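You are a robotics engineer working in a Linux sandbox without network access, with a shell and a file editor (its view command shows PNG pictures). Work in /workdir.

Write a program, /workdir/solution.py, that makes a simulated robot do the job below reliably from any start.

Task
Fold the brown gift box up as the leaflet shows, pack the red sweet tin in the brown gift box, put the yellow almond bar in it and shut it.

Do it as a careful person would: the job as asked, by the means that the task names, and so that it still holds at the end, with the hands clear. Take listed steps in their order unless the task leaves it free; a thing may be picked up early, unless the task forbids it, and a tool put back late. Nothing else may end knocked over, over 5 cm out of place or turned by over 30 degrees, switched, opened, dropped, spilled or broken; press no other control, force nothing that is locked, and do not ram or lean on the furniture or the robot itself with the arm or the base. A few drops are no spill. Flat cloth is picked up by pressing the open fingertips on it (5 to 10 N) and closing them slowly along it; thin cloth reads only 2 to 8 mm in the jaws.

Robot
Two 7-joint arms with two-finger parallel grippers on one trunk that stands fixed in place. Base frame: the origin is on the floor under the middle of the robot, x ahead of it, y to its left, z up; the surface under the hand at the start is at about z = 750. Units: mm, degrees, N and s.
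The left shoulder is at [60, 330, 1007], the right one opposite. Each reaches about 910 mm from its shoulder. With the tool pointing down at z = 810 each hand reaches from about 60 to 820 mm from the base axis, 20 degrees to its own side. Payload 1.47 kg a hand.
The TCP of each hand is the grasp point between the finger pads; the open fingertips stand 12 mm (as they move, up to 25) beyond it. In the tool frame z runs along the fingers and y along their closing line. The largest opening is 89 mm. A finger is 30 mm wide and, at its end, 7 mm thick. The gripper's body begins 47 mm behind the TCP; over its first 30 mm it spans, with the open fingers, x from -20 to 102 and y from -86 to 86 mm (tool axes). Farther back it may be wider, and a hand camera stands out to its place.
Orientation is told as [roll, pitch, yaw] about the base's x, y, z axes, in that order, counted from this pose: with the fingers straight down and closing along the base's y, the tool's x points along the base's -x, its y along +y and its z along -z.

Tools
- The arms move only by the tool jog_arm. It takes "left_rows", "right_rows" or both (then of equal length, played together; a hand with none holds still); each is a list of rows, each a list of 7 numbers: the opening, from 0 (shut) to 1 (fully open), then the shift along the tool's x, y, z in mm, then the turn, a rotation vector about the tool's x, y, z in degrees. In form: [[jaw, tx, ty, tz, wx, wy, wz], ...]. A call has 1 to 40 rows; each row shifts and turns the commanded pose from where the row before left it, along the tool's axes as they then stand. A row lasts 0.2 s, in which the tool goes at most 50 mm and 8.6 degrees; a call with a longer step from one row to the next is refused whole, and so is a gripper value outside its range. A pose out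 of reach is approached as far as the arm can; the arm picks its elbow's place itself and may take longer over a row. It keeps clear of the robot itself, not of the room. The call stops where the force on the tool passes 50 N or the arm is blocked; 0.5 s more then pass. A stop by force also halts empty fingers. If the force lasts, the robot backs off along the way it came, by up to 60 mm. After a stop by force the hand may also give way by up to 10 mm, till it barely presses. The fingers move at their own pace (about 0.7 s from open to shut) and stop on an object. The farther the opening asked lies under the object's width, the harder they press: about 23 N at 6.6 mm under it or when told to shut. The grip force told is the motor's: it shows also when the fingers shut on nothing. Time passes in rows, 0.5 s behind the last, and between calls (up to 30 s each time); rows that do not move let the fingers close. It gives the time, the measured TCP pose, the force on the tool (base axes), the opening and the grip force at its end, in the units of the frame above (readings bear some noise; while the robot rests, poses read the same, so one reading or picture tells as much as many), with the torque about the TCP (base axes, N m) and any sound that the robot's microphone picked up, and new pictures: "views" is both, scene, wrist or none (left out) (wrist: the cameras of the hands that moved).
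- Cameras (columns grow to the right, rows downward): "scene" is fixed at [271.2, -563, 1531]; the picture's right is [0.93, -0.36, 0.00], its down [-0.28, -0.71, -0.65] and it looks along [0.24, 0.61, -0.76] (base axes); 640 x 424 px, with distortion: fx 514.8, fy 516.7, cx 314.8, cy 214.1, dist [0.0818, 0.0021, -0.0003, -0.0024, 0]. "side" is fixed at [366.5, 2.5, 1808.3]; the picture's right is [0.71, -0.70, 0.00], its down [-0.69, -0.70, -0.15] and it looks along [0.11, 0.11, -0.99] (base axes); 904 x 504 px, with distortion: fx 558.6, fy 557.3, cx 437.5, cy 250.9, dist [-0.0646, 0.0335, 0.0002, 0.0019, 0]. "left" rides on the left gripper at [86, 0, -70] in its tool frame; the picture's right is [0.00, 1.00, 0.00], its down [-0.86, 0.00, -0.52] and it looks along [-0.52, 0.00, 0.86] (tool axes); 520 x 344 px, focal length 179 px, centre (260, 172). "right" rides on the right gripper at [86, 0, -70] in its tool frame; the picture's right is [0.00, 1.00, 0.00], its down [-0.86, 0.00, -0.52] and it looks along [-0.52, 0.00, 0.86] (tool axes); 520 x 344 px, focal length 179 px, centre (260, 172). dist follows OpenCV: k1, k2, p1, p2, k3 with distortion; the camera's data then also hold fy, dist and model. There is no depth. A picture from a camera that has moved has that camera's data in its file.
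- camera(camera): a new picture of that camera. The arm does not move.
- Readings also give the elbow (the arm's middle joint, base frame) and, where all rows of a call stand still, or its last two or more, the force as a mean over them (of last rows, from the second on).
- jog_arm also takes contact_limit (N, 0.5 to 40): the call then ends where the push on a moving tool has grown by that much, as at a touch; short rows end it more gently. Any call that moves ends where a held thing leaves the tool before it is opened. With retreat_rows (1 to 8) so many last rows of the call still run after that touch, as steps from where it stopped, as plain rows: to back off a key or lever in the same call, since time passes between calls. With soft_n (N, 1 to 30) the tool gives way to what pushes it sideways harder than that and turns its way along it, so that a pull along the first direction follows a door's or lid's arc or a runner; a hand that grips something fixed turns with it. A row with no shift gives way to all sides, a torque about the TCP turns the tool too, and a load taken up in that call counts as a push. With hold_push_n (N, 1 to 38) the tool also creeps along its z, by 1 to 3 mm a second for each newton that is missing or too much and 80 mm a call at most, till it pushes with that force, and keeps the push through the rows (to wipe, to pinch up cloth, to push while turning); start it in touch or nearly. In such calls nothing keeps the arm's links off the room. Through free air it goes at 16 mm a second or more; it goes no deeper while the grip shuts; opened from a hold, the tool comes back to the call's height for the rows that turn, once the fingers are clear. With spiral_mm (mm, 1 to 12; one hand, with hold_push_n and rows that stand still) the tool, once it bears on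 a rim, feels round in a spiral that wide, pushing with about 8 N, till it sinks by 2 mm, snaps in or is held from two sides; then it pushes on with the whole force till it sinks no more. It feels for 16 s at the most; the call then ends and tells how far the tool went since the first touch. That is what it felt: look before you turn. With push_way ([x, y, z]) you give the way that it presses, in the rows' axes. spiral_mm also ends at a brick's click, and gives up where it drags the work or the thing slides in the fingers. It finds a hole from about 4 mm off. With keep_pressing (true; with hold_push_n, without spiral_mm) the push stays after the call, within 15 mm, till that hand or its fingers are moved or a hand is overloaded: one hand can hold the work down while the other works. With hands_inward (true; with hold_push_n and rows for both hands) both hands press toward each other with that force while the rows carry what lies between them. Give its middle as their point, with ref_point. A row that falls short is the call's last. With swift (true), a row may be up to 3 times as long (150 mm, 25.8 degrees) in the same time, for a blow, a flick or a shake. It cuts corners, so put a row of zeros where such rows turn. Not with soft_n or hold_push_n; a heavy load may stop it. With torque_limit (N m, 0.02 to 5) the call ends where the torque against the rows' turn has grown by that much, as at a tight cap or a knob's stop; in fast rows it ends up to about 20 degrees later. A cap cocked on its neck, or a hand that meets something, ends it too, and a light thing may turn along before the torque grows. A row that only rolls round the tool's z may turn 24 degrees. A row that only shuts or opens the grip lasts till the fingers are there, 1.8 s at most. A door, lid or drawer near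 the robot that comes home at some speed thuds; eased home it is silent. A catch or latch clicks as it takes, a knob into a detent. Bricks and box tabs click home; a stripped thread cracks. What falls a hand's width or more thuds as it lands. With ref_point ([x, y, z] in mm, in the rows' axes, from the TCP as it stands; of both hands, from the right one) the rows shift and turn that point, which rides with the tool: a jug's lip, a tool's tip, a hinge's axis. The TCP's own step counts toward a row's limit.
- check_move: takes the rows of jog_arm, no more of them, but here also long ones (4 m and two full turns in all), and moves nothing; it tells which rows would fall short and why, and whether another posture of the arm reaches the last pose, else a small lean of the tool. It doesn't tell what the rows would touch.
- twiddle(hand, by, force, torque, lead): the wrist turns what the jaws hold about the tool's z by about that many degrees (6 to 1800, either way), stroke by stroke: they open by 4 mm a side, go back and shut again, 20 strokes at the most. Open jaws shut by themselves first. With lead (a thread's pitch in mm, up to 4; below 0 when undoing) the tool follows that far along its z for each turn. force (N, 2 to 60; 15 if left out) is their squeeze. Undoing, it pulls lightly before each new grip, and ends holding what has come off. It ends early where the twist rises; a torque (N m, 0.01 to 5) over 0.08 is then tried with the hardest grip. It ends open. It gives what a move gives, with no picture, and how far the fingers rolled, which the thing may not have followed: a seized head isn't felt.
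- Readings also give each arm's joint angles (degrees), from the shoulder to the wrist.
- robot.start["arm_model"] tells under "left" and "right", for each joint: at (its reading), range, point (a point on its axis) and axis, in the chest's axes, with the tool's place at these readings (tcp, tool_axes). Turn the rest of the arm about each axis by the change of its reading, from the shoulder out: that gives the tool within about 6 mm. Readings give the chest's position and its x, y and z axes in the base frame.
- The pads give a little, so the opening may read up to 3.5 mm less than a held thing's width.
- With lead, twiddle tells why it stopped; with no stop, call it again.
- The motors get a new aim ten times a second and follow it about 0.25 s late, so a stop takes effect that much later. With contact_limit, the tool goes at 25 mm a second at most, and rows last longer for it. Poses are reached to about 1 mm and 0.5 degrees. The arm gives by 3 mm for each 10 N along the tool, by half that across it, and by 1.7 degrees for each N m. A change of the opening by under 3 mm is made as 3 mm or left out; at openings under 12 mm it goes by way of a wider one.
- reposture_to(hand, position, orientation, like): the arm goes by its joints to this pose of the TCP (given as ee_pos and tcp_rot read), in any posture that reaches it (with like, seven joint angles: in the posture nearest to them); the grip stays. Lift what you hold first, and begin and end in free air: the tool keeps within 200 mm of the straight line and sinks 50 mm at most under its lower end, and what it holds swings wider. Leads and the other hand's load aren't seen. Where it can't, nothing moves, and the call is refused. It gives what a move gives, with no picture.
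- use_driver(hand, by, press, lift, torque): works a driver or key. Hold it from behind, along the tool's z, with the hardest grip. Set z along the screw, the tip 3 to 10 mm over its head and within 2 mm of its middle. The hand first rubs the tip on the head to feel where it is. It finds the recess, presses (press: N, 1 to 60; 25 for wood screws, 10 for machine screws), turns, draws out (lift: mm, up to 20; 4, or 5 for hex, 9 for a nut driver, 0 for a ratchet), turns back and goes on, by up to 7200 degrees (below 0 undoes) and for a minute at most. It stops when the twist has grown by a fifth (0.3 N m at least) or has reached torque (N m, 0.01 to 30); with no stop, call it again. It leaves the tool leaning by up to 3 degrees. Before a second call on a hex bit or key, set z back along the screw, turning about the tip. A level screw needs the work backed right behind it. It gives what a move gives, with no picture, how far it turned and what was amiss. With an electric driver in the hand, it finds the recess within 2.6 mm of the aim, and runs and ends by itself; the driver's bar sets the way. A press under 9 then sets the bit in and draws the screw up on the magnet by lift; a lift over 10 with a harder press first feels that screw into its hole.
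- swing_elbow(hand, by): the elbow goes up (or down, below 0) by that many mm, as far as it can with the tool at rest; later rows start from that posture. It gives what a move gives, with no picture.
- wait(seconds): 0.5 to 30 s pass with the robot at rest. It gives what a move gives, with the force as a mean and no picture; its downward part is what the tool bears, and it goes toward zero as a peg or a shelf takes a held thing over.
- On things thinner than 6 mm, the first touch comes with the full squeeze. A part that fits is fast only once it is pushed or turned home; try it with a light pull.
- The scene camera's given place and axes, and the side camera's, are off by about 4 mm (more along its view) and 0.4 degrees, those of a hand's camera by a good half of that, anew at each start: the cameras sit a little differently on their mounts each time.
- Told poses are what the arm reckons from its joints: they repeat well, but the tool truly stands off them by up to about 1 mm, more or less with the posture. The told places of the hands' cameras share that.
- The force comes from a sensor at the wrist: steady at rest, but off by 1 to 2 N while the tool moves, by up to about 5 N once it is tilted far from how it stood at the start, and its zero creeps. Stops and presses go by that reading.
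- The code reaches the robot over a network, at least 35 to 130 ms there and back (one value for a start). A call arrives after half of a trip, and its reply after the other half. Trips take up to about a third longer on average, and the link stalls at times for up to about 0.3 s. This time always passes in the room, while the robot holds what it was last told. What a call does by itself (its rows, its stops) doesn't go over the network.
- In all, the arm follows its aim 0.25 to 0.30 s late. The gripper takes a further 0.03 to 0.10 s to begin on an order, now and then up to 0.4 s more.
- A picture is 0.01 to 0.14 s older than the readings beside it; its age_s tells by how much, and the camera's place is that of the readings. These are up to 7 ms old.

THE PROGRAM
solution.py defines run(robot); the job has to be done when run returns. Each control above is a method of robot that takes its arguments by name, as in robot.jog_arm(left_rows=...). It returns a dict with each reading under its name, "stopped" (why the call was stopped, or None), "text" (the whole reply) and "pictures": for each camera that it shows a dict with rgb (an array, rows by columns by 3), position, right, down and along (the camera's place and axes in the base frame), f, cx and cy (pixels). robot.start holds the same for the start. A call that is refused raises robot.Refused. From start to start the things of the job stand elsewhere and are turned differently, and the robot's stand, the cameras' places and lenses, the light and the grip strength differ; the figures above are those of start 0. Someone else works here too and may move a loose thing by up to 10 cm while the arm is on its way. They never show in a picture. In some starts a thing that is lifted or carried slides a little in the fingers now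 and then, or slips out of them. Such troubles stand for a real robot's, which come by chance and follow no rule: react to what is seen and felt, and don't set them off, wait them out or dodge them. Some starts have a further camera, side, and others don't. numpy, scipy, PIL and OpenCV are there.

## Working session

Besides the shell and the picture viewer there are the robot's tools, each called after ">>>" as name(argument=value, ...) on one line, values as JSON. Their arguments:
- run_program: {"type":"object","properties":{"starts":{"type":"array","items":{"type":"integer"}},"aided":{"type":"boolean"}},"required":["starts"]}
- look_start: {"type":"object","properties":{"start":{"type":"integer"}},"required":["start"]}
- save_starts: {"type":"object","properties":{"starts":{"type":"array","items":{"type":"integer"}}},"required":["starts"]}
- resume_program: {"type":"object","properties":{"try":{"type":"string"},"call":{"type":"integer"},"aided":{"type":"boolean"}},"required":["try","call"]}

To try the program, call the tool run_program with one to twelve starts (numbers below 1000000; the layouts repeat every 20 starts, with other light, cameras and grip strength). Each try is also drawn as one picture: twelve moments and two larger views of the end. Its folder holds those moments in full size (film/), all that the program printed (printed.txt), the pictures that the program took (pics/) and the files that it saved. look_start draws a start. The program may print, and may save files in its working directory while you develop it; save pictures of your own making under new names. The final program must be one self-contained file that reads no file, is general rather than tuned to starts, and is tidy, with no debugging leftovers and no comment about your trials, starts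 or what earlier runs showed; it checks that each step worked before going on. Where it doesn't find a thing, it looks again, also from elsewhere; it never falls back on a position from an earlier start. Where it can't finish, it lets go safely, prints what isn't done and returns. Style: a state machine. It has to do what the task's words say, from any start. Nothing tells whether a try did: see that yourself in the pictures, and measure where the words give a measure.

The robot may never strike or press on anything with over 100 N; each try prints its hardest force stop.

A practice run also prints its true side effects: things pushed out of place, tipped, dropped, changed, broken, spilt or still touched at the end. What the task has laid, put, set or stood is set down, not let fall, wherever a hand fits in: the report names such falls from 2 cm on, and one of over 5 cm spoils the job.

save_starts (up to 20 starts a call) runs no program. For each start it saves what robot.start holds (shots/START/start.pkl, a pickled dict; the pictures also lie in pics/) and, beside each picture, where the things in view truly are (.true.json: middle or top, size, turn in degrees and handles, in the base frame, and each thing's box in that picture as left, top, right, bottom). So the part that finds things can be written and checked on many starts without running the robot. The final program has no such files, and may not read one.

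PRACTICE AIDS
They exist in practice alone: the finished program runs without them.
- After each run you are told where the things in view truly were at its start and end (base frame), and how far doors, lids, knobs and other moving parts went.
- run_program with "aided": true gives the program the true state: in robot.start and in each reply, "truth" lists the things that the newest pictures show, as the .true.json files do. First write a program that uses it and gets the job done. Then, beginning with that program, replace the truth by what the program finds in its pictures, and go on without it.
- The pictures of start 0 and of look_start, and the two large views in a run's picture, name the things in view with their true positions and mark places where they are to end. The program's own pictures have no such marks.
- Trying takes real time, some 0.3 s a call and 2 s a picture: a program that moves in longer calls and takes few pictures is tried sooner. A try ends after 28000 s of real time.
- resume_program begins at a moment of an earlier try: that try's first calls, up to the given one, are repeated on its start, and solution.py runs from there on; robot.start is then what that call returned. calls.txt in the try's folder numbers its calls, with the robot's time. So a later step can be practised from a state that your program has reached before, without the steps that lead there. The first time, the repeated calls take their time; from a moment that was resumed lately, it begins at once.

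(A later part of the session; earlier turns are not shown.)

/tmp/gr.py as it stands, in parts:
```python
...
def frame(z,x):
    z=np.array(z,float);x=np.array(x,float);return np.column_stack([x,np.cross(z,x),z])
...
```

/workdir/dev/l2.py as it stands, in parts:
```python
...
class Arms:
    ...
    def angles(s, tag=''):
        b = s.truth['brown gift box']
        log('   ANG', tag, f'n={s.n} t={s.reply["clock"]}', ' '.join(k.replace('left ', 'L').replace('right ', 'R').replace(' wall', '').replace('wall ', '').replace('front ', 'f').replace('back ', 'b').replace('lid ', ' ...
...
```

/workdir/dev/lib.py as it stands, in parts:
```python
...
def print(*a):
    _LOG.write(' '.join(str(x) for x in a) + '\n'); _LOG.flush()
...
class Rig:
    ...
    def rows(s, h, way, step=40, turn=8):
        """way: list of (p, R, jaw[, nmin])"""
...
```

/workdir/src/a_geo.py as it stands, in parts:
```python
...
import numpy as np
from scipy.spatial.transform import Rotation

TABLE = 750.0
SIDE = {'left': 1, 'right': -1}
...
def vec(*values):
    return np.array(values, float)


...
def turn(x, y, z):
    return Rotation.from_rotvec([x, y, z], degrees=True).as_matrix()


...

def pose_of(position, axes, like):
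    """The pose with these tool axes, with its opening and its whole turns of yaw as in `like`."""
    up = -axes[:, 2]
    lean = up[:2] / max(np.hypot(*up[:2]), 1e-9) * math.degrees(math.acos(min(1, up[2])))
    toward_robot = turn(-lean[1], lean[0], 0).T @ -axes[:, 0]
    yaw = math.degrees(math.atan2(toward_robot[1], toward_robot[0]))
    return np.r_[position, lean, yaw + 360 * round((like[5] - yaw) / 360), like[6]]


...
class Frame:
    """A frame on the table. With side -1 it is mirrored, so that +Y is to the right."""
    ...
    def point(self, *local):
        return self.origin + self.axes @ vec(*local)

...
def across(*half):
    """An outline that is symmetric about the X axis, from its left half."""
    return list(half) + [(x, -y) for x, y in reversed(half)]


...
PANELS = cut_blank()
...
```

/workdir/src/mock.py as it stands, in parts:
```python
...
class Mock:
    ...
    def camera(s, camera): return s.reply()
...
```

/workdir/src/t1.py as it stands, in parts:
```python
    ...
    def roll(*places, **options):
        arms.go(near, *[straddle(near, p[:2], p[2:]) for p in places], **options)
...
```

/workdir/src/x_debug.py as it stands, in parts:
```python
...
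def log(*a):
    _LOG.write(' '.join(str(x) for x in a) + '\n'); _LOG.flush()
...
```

View /workdir/w/col.png

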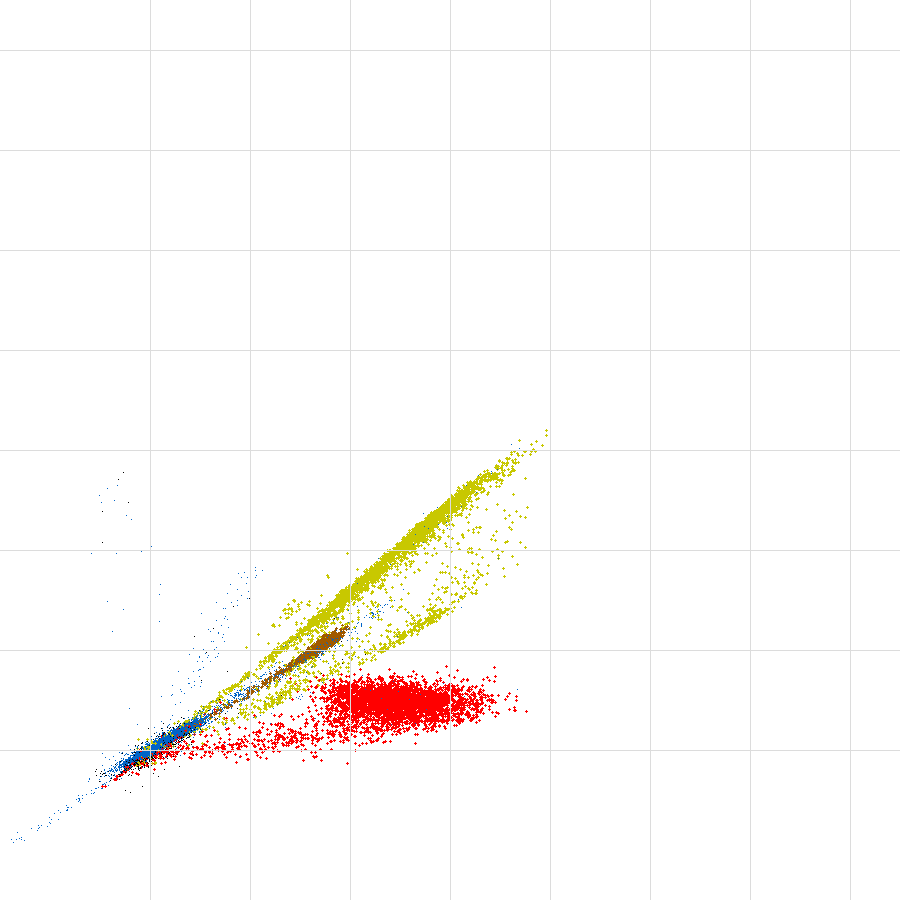

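```bash
cd /workdir/src; cat > c_vis.py <<'E'

# ---------------------------------------------------------------- vision

class Shape:
    """A thing made of flat panels joined by creases, with the range of hues that it shows."""

    def __init__(self, panels, hues, height, thickness=0):
        self.panels, self.hues, self.height, self.thickness = panels, hues, height, thickness
        self.rims = {name: self.along_rim(np.array(panel[3], float)) for name, panel in panels.items()}

    @staticmethod
    def along_rim(outline):
        """Points along a convex outline, and the way out of it at each."""
        points, outward = [], []
        for start, end in zip(outline, np.roll(outline, -1, 0)):
            length = np.linalg.norm(end - start)
            count = math.ceil(length / 6)
            normal = vec(end[1] - start[1], start[0] - end[0]) / length
            points += [start + (end - start) * (k + 0.5) / count for k in range(count)]
            outward += [normal * np.sign(normal @ (start - outline.mean(0)))] * count
        return np.array(points), np.array(outward)

    def placed(self, frame, angles):
        """Each panel's axes and origin, with its creases folded by these angles."""
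        placed = {None: (frame.axes, frame.point(0, 0, self.height))}
        for name, (parent, crease, (dx, dy), _) in self.panels.items():
            axes, origin = placed[parent]
            folded = axes @ turn(dy * angles.get(name, 0), -dx * angles.get(name, 0), 0)
            placed[name] = folded, origin + (axes - folded) @ vec(*crease, 0)
        del placed[None]
        return placed

    def surface(self, frame, angles):
        """Points spread over all panels."""
        points = []
        for name, (axes, origin) in self.placed(frame, angles).items():
            rim = self.rims[name][0]
            middle, count = rim.mean(0), round(cv2.contourArea(rim.astype(np.float32)) ** 0.5 / 8)
            for k in range(count):
                points.append(origin + axes[:, :2] @ (middle + (rim[k * len(rim) // count] - middle) * (0.8, 0.45)[k % 2]))
        return np.array(points)

    def covers(self, placed, eye, points):
        """Whether the rays from the eye through these points meet any panel."""
        hit = np.zeros(len(points), bool)
        for name, (axes, origin) in placed.items():
            start, rays = (eye - origin) @ axes, (points - eye) @ axes
            reach = -start[2] / (rays[:, 2] + 1e-9)
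            rim, outward = self.rims[name]
            beyond = (start[:2] + reach[:, None] * rays[:, :2]) @ outward.T - (rim * outward).sum(1)
            hit |= (reach > 0) & (beyond.max(1) < 2 * self.thickness / 3)
        return hit

    def hangs_on(self, name, crease):
        return name is not None and (name == crease or self.hangs_on(self.panels[name][0], crease))


def block(length, width, height, hues):
    """The shape of a plain block, and the angles that fold its sides down from its top."""
    x, y = length / 2, width / 2
    panels = {'top': (None, (0, 0), (1, 0), across((-x, y), (x, y)))}
    for s in (1, -1):
        panels['end', s] = ('top', (s * x, 0), (s, 0), across((s * x, y), (s * (x + height), y)))
        panels['side', s] = ('top', (0, s * y), (0, s), [(-x, s * y), (x, s * y), (x, s * (y + height)), (-x, s * (y + height))])
    return Shape(panels, hues, height), {name: -90 for name in panels if name != 'top'}


class View:
    """A picture, with the place of its camera."""

    def __init__(self, camera, picture, white=None):
        self.camera, self.picture, self.on_hand = camera, picture, camera in SIDE
        self.told_axes = np.array([picture[key] for key in ('right', 'down', 'along')], float).T
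        self.mount(np.zeros(6))
        red, green, blue = np.log(cv2.GaussianBlur(picture['rgb'].astype(np.float32), (0, 0), 0.7) + 4).transpose(2, 0, 1)
        tones = np.array([red - blue, green - blue, blue])
        if white is None:
            table = np.stack(np.meshgrid(np.arange(400, 700, 10.0), np.arange(-450, 450, 10.0), TABLE), -1).reshape(-1, 3)
            seen = np.array([self.sample(tone, table) for tone in tones]).T
            seen = seen[~np.isnan(seen[:, 0])]
            white = np.median(seen[seen[:, 2] >= np.median(seen[:, 2])], 0) if len(seen) else vec(0, 0, 5.2)
        self.white = white
        redness, greenness, self.light = tones - white[:, None, None]
        self.hue, self.colour = np.degrees(np.arctan2(greenness, redness)), np.hypot(redness, greenness)

    def mount(self, error):
        """Correct the camera's place by a shift and a turn in its own axes."""
        self.place = self.picture['position'] + self.told_axes @ error[:3]
        self.axes = self.told_axes @ turn(*error[3:])

    def sample(self, image, points):
        """The image's values where these points show; NaN where they are out of view."""
        local = (points - self.place) @ self.axes
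        x, y = np.moveaxis(local[..., :2] / np.maximum(local[..., 2:], 1e-3), -1, 0)
        k1, k2, p1, p2, k3 = self.picture.get('dist', np.zeros(5))
        r2 = np.minimum(x * x + y * y, 4)
        bulge = 1 + r2 * (k1 + r2 * (k2 + r2 * k3))
        column = (x * bulge + 2 * p1 * x * y + p2 * (r2 + 2 * x * x)) * self.picture['f'] + self.picture['cx']
        row = (y * bulge + p1 * (r2 + 2 * y * y) + 2 * p2 * x * y) * self.picture.get('fy', self.picture['f']) + self.picture['cy']
        return ndimage.map_coordinates(image, [row - 0.5, column - 0.5], order=1, cval=np.nan)

    def paint(self, hues):
        """1 where the picture has one of these hues, 0 elsewhere, and NaN where a gripper may be in the way."""
        within = np.clip(np.minimum(self.hue - hues[0], hues[1] - self.hue) / 3 + 0.5, 0, 1)
        paint = np.clip((self.colour - 0.16) / 0.14, 0, 1) * within
        paint[(self.light < -1.4) & (self.colour < 0.3)] = np.nan
        if self.on_hand:
            paint[int(0.85 * len(paint)):] = np.nan
        return paint


def search(shape, angles, views, xs, ys, yaws):
    """The place on a grid where most of the shape's surface shows in its colour, and how much does."""
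    grid = np.stack(np.meshgrid(xs, ys, 0), -1).reshape(-1, 1, 3)
    paints, best = [view.paint(shape.hues) for view in views], (-1, None)
    for yaw in yaws:
        points = grid + shape.surface(Frame(0, 0, yaw), angles)
        seen = np.hstack([view.sample(paint, points) for view, paint in zip(views, paints)])
        share = np.nansum(seen, 1) / ((~np.isnan(seen)).sum(1) + 0.15 * points.shape[1])
        if share.max() > best[0]:
            best = share.max(), Frame(*grid[share.argmax(), 0, :2], yaw)
    return best


def outline_errors(shape, placed, view, paint, reach):
    """Where the shape should stand out against its background: the points, their panels, the way out
    of the shape there (one pixel long), and by how many pixels the picture's edge lies beyond them."""
    names = [name for name in placed for _ in shape.rims[name][0]]
    points, outward, normals = (np.vstack(part) for part in zip(*[
        (origin + shape.rims[name][0] @ axes[:, :2].T, shape.rims[name][1] @ axes[:, :2].T,
         np.tile(axes[:, 2], (len(shape.rims[name][0]), 1))) for name, (axes, origin) in placed.items()]))
    rays = points - view.place
    across_ray = np.cross(rays, np.cross(normals, outward))
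    across_ray *= (np.sign((across_ray * outward).sum(1)) / np.linalg.norm(across_ray, axis=1))[:, None]
    points = points + across_ray * np.abs((across_ray * normals).sum(1, keepdims=True)) * shape.thickness / 2
    pixel = across_ray * np.linalg.norm(rays, axis=1, keepdims=True) / view.picture['f']
    free = ~np.isnan(view.sample(view.hue, points)) & (np.linalg.norm(rays, axis=1) > 60)
    for gap in (2, 5):
        free[free] = ~shape.covers(placed, view.place, (points + across_ray * shape.thickness + gap * pixel)[free])
    points, pixel, names = points[free], pixel[free], [name for name, keep in zip(names, free) if keep]
    steps = np.arange(-reach - 3, reach + 3, 0.5) + 0.25
    profile = view.sample(paint, points[:, None] + steps[:, None] * pixel[:, None])
    means = np.lib.stride_tricks.sliding_window_view(profile, 6, axis=1).mean(2)
    inside, outside, offsets = means[:, :-6], means[:, 6:], steps[6:-5] - 0.25
    drop = np.nan_to_num(inside - outside)
    best = np.arange(len(points)), (drop * (1 - 0.3 * (offsets / reach) ** 2)).argmax(1)
    errors = np.where(drop[best] > 0.6, offsets[best[1]] + 3 * (inside + outside - 1)[best], np.inf)
    errors[np.isnan(profile[:, len(steps) // 2 - 4:len(steps) // 2 + 4]).any(1) & np.isinf(errors)] = np.nan
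    return points, names, pixel, errors


class Fit:
    """A shape's place, and the angles of its loose creases, fitted to its outline in some views.
    The errors of the cameras' mounts are fitted along, starting from what is known of them."""

    def __init__(self, shape, views, frame, angles, loose, mounts, spread=10):
        creases, known = list(loose), len(mounts.errors)
        guess = np.r_[mounts.errors, frame.origin[:2], frame.yaw, [angles.get(name, 0) for name in creases]]
        prior = np.diag(np.r_[np.zeros(known), 1 / vec(spread, spread, spread / 3, *loose.values()) ** 2])
        prior[:known, :known] = np.linalg.inv(mounts.doubt)
        paints, state = [view.paint(shape.hues) for view in views], guess.copy()
        for reach in (20, 16, 12, 9, 6, 5, 4, 4, None):
            self.frame = Frame(*state[known:known + 3])
            self.angles = {**angles, **dict(zip(creases, state[known + 3:]))}
            if reach is None:
                break
            placed = shape.placed(self.frame, self.angles)
            normal, pull, self.matched, self.expected = prior.copy(), prior @ (guess - state), 0, 0
            for view, paint in zip(views, paints):
                own = mounts.part(view.camera)
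                view.mount(state[own])
                points, names, pixel, errors = outline_errors(shape, placed, view, paint, reach)
                slope = pixel / (pixel ** 2).sum(1, keepdims=True)

                def turning(centre, axis):
                    return np.radians(np.cross(points - centre, slope) @ axis)

                rates = np.zeros((len(points), len(state)))
                rates[:, own] = -np.c_[slope @ view.axes, turning(view.place, view.axes)]
                rates[:, known:known + 3] = np.c_[slope[:, :2], turning(self.frame.origin, vec(0, 0, 1))]
                for k, crease in enumerate(creases):
                    (axes, origin), (_, at, (dx, dy), _) = placed[crease], shape.panels[crease]
                    moved = {name: shape.hangs_on(name, crease) for name in placed}
                    rates[:, known + 3 + k] = (turning(origin + axes @ vec(*at, 0), axes @ vec(dy, -dx, 0))
                                               * [moved[name] for name in names])
                found = np.isfinite(errors)
                weights = 1 / (1 + (errors[found] / (reach / 4)) ** 2) / (reach / 1.6) ** 2
                normal += rates[found].T * weights @ rates[found]
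                pull += rates[found].T * weights @ errors[found]
                self.matched += (np.abs(errors) < 2).sum()
                self.expected += (~np.isnan(errors)).sum()
            doubt = np.linalg.inv(normal)
            state += doubt @ pull
        self.mounts = Mounts(state[:known], doubt[:known, :known])
        self.doubt = dict(zip(['x', 'y', 'yaw'] + creases, np.sqrt(np.diag(doubt))[known:]))
        self.share = self.matched / max(self.expected, 1)


class Mounts:
    """What is known of how far each camera sits off its told place: a shift and a turn, with their covariance."""

    CAMERAS = {'left': 0.6, 'right': 0.6, 'scene': 1, 'side': 1}

    def __init__(self, errors=None, doubt=None):
        usual = np.concatenate([size * vec(3, 3, 5, 0.35, 0.35, 0.35) for size in self.CAMERAS.values()])
        self.errors = 0 * usual if errors is None else errors
        self.doubt = np.diag(usual ** 2) if doubt is None else doubt + np.diag((usual * 0.1) ** 2)

    def part(self, camera):
        first = 6 * list(self.CAMERAS).index(camera)
        return slice(first, first + 6)


BOX = Shape(PANELS, (24, 36), 1.5, thickness=3)
E
sed -i 's/^from scipy.spatial.transform/from scipy import ndimage\nfrom scipy.spatial.transform/' a_geo.py
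cat > vtest.py <<'E'
"""offline vision test: vtest.py RUN [starts] [tagregex]"""
import sys, pickle, glob, re, time, os
exec(open('/workdir/src/a_geo.py').read()); exec(open('/workdir/src/c_vis.py').read())
np.set_printoptions(precision=1, suppress=True, linewidth=200)
NAMES = {'front wall': 'front', 'back wall': 'back', 'lid': 'lid', 'tuck flap': 'tuck'}
for w, s in (('left', 1), ('right', -1)):
    NAMES.update({f'{w} front ear': ('front ear', s), f'{w} back ear': ('back ear', s), f'{w} lid wing': ('wing', s), f'{w} outer wall': ('outer', s), f'{w} wall top': ('top', s), f'{w} inner wall': ('inner', s)})
def truth(L):
    b = L['truth']['brown gift box']
    return Frame(*b['centre'][:2], b['yaw'] + 90), {v: L['truth'][k]['now'] for k, v in NAMES.items() if k in L['truth']}
def pix(view, P):
    H, W = view.hue.shape; g = np.mgrid[:H, :W].astype(float); return np.c_[view.sample(g[1], P), view.sample(g[0], P)]
def draw(shape, fit, view, k=2):
    im = cv2.resize(np.ascontiguousarray(view.picture['rgb'][..., ::-1]), None, fx=k, fy=k)
    P, N, px, e = outline_errors(shape, shape.placed(fit.frame, fit.angles), view, view.paint(shape.hues), 4)
    for (u, v), x in zip(pix(view, P), e):
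        if u == u: cv2.circle(im, (int((u + .5) * k), int((v + .5) * k)), 2, (255, 0, 0) if x != x else (0, 255, 0) if abs(x) < 2 else (0, 0, 255), -1)
    return cv2.resize(im, (624, 413), interpolation=cv2.INTER_AREA)
def sheet(ims, n=3):
    while len(ims) % n: ims.append(ims[0] * 0)
    cv2.imwrite('/workdir/w/fit.png', np.vstack([np.hstack(ims[i:i + n]) for i in range(0, len(ims), n)]))
if __name__ == '__main__':
    ims = []; rows = {}
    for n in sys.argv[2].split(','):
        white = {}; mounts = Mounts()
        for f in sorted(glob.glob(f'/workdir/runs/{sys.argv[1]}_start{n}/look*.pkl')):
            L = pickle.load(open(f, 'rb')); F, A = truth(L)
            views = [View(c, p, white.get(c)) for c, p in L['pics'].items()]
            for v in views: white[v.camera] = v.white
            if len(sys.argv) > 3 and not re.search(sys.argv[3], L['tag']): continue
            rng = np.random.default_rng(0); angles = dict(L['angles']); flat = L['tag'] in ('start', 'hover', 'pushed')
            loose = {k: 1 if flat or k[0] in ('outer', 'top', 'inner') else 10 for k in PANELS if k != 'floor'}
            for k in A:
                if k[0] in ('back ear', 'outer', 'top', 'inner') and k not in angles: angles[k] = A[k]
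            t = time.time(); fit = Fit(BOX, views, Frame(*(F.origin[:2] + rng.normal(0, 4, 2)), F.yaw + 1.5), angles, loose, mounts)
            if os.environ.get('KEEP') and fit.share > .6: mounts = fit.mounts
            err = np.r_[fit.frame.origin[:2] - F.origin[:2], fit.frame.yaw - F.yaw]
            rows.setdefault(f[-6:-4] + L['tag'], []).append(np.r_[err, fit.share, fit.matched])
            if os.environ.get('V'):
                print(n, f[-6:-4], L['tag'], err, f'{fit.matched}/{fit.expected}', np.array([fit.doubt[k] for k in ('x', 'y', 'yaw')]), ' '.join(f"{k if isinstance(k, str) else k[0][:7] + '+-'[k[1] < 0]}:{fit.angles[k]:.0f}/{A[k]:.0f}~{fit.doubt[k]:.0f}" for k in A if abs(fit.angles[k] - A[k]) > 4), f'{time.time() - t:.1f}s')
                ims += [draw(BOX, fit, v) for v in views if v.on_hand]
    if ims: sheet(ims[:12])
    for k, r in rows.items():
        r = np.array(r); print(f'{k:26s} mean', r[:, :3].mean(0), 'sd', r[:, :3].std(0), 'max', np.abs(r[:, :3]).max(0), 'share %.2f/%.2f n %d' % (r[:, 3].mean(), r[:, 3].min(), r[:, 4].min()))
E
V=1 python3 vtest.py 036 2 | head -32 | cut -c1-220
```

```text
2 01 start [ 1.8 -0.3 -0.3] 841/878 [1.7 1.6 0.2]  0.2s
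2 02 hover [ 0.2  0.5 -0.3] 493/636 [1.6 1.4 0.2]  0.2s
2 03 pushed [ 0.  -0.2  0.1] 401/580 [1.6 1.4 0.2]  0.2s
2 04 front done [ 0.8 -2.1  0.1] 504/673 [1.6 1.8 0.2]  0.2s
2 05 half back [ 1.1  0.2 -0.2] 464/553 [1.4 1.5 0.2] front e+:9/-5~4 0.2s
2 06 back done [1.4 0.5 0.2] 573/679 [1.4 1.5 0.2]  0.2s
2 07 held [ 0.4 -1.6 -0.1] 615/840 [1.8 2.  0.3]  0.2s
2 08 ears [-0.3 -1.2  0.2] 481/627 [1.7 1.9 0.2]  0.2s
2 09 changed [-1.  -1.1  0.1] 628/823 [1.5 1.7 0.2] back ea+:80/86~6 0.2s
2 10 held [0.6 1.9 0.1] 557/729 [1.4 1.9 0.2]  0.2s
2 11 ears [-0.5  1.9  0. ] 522/632 [1.4 1.8 0.2]  0.2s
2 12 flap down [0.3 0.8 0.1] 490/588 [1.3 1.7 0.2]  0.2s
2 13 dip [-0.2 -1.6 -0.2] 127/527 [1.4 1.8 0.4] wing+:0/10~10 back ea-:82/89~10 inner-:90/70~1 0.2s
2 14 seated [ 0.2 -0.2  0. ] 333/641 [1.5 1.8 0.3]  0.2s
2 15 changed [ 0.1 -0.7 -0. ] 561/854 [1.5 1.5 0.2]  0.2s
2 16 flap down [-0.5 -1.3 -0.5] 432/610 [1.3 1.6 0.2] front e-:83/90~1 back ea-:81/90~2 0.2s
2 17 dip [-1.6  0.3  0.1] 382/632 [1.4 1.5 0.3] front e+:82/90~3 back ea+:84/90~2 top+:90/99~1 inner+:90/60~1 front e-:82/90~1 back ea-:80/90~2 0.2s
2 18 seated [-1.1 -0.1  0.1] 521/765 [1.4 1.5 0.3] front e-:83/90~1 back ea-:80/90~2 0.2s
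2 19 flaps [-1.8 -0.5 -0.2] 767/1013 [1.5 1.5 0.2] lid:4/0~2 front e-:83/90~2 back ea-:80/90~2 0.2s
2 20 tuck [ 3.9  0.6 -0.4] 802/926 [1.5 1.5 0.2] front e-:83/90~2 back ea-:81/90~2 0.2s
2 21 flaps done [ 0.5 -0.5  1.5] 0/412 [10.  10.   3.3] back ea+:82/90~10 wing+:95/100~10 back ea-:82/90~10 wing-:95/103~10 0.1s
2 22 over red sweet tin [ 0.5 -0.5  1.5] 0/0 [10.  10.   3.3] back ea+:82/90~10 wing+:95/100~10 back ea-:82/90~10 wing-:95/103~10 0.0s
2 23 at red sweet tin [ 0.5 -0.5  1.5] 0/0 [10.  10.   3.3] back ea+:82/90~10 wing+:95/100~10 back ea-:82/90~10 wing-:95/103~10 0.0s
2 24 holding red sweet tin [ 0.3 -1.1 -0.6] 227/665 [2.2 2.  0.3] back:85/90~3 front e+:79/90~4 back ea+:78/90~3 wing+:95/100~10 front e-:79/90~5 back ea-:76/90~4 wing-:95/103~8 0.2s
2 25 packed [ 0.  -0.7 -0.2] 328/755 [2.5 2.4 0.5] front e+:82/90~4 back ea+:83/90~4 wing+:95/100~10 front e-:85/90~9 back ea-:80/90~9 wing-:97/103~9 0.2s
2 26 over yellow almond bar [ 0.5 -0.5  1.5] 0/0 [10.  10.   3.3] back ea+:82/90~10 wing+:95/100~10 back ea-:82/90~10 wing-:95/103~10 0.0s
2 27 at yellow almond bar [ 0.5 -0.5  1.5] 0/0 [10.  10.   3.3] back ea+:82/90~10 wing+:95/100~10 back ea-:82/90~10 wing-:95/103~10 0.0s
2 28 holding yellow almond bar [ 0.1 -0.6 -0.4] 849/984 [1.6 1.5 0.2] front e+:80/90~3 back ea+:76/90~4 front e-:80/90~2 back ea-:79/90~2 wing-:98/103~9 0.2s
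2 29 packed [ 0.1 -0.4 -0.6] 693/1075 [1.7 1.6 0.3] front e+:82/90~4 back ea+:82/90~4 front e-:82/90~3 back ea-:82/90~4 wing-:99/103~9 0.2s
2 30 in [ 0.2 -0.7 -0.4] 756/908 [1.4 1.6 0.2] front e+:85/90~1 back ea+:85/90~1 wing+:95/100~10 inner+:90/85~1 front e-:85/90~3 back ea-:83/90~3 wing-:95/103~10 0.2s
2 31 shut [ 0.  -0.9 -0.5] 475/847 [2.3 2.3 0.4] lid:84/91~1 front e+:83/90~3 back ea+:84/90~4 wing+:95/100~10 inner+:90/85~1 front e-:81/90~5 back ea-:79/90~9 wing-:95/103~10 0.2s
2 32 end [ 0.  -0.9 -0.5] 473/844 [2.3 2.3 0.4] lid:84/91~1 front e+:83/90~3 back ea+:84/90~4 wing+:95/100~10 inner+:90/85~1 front e-:81/90~4 back ea-:79/90~9 wing-:95/103~10 0.2s
```

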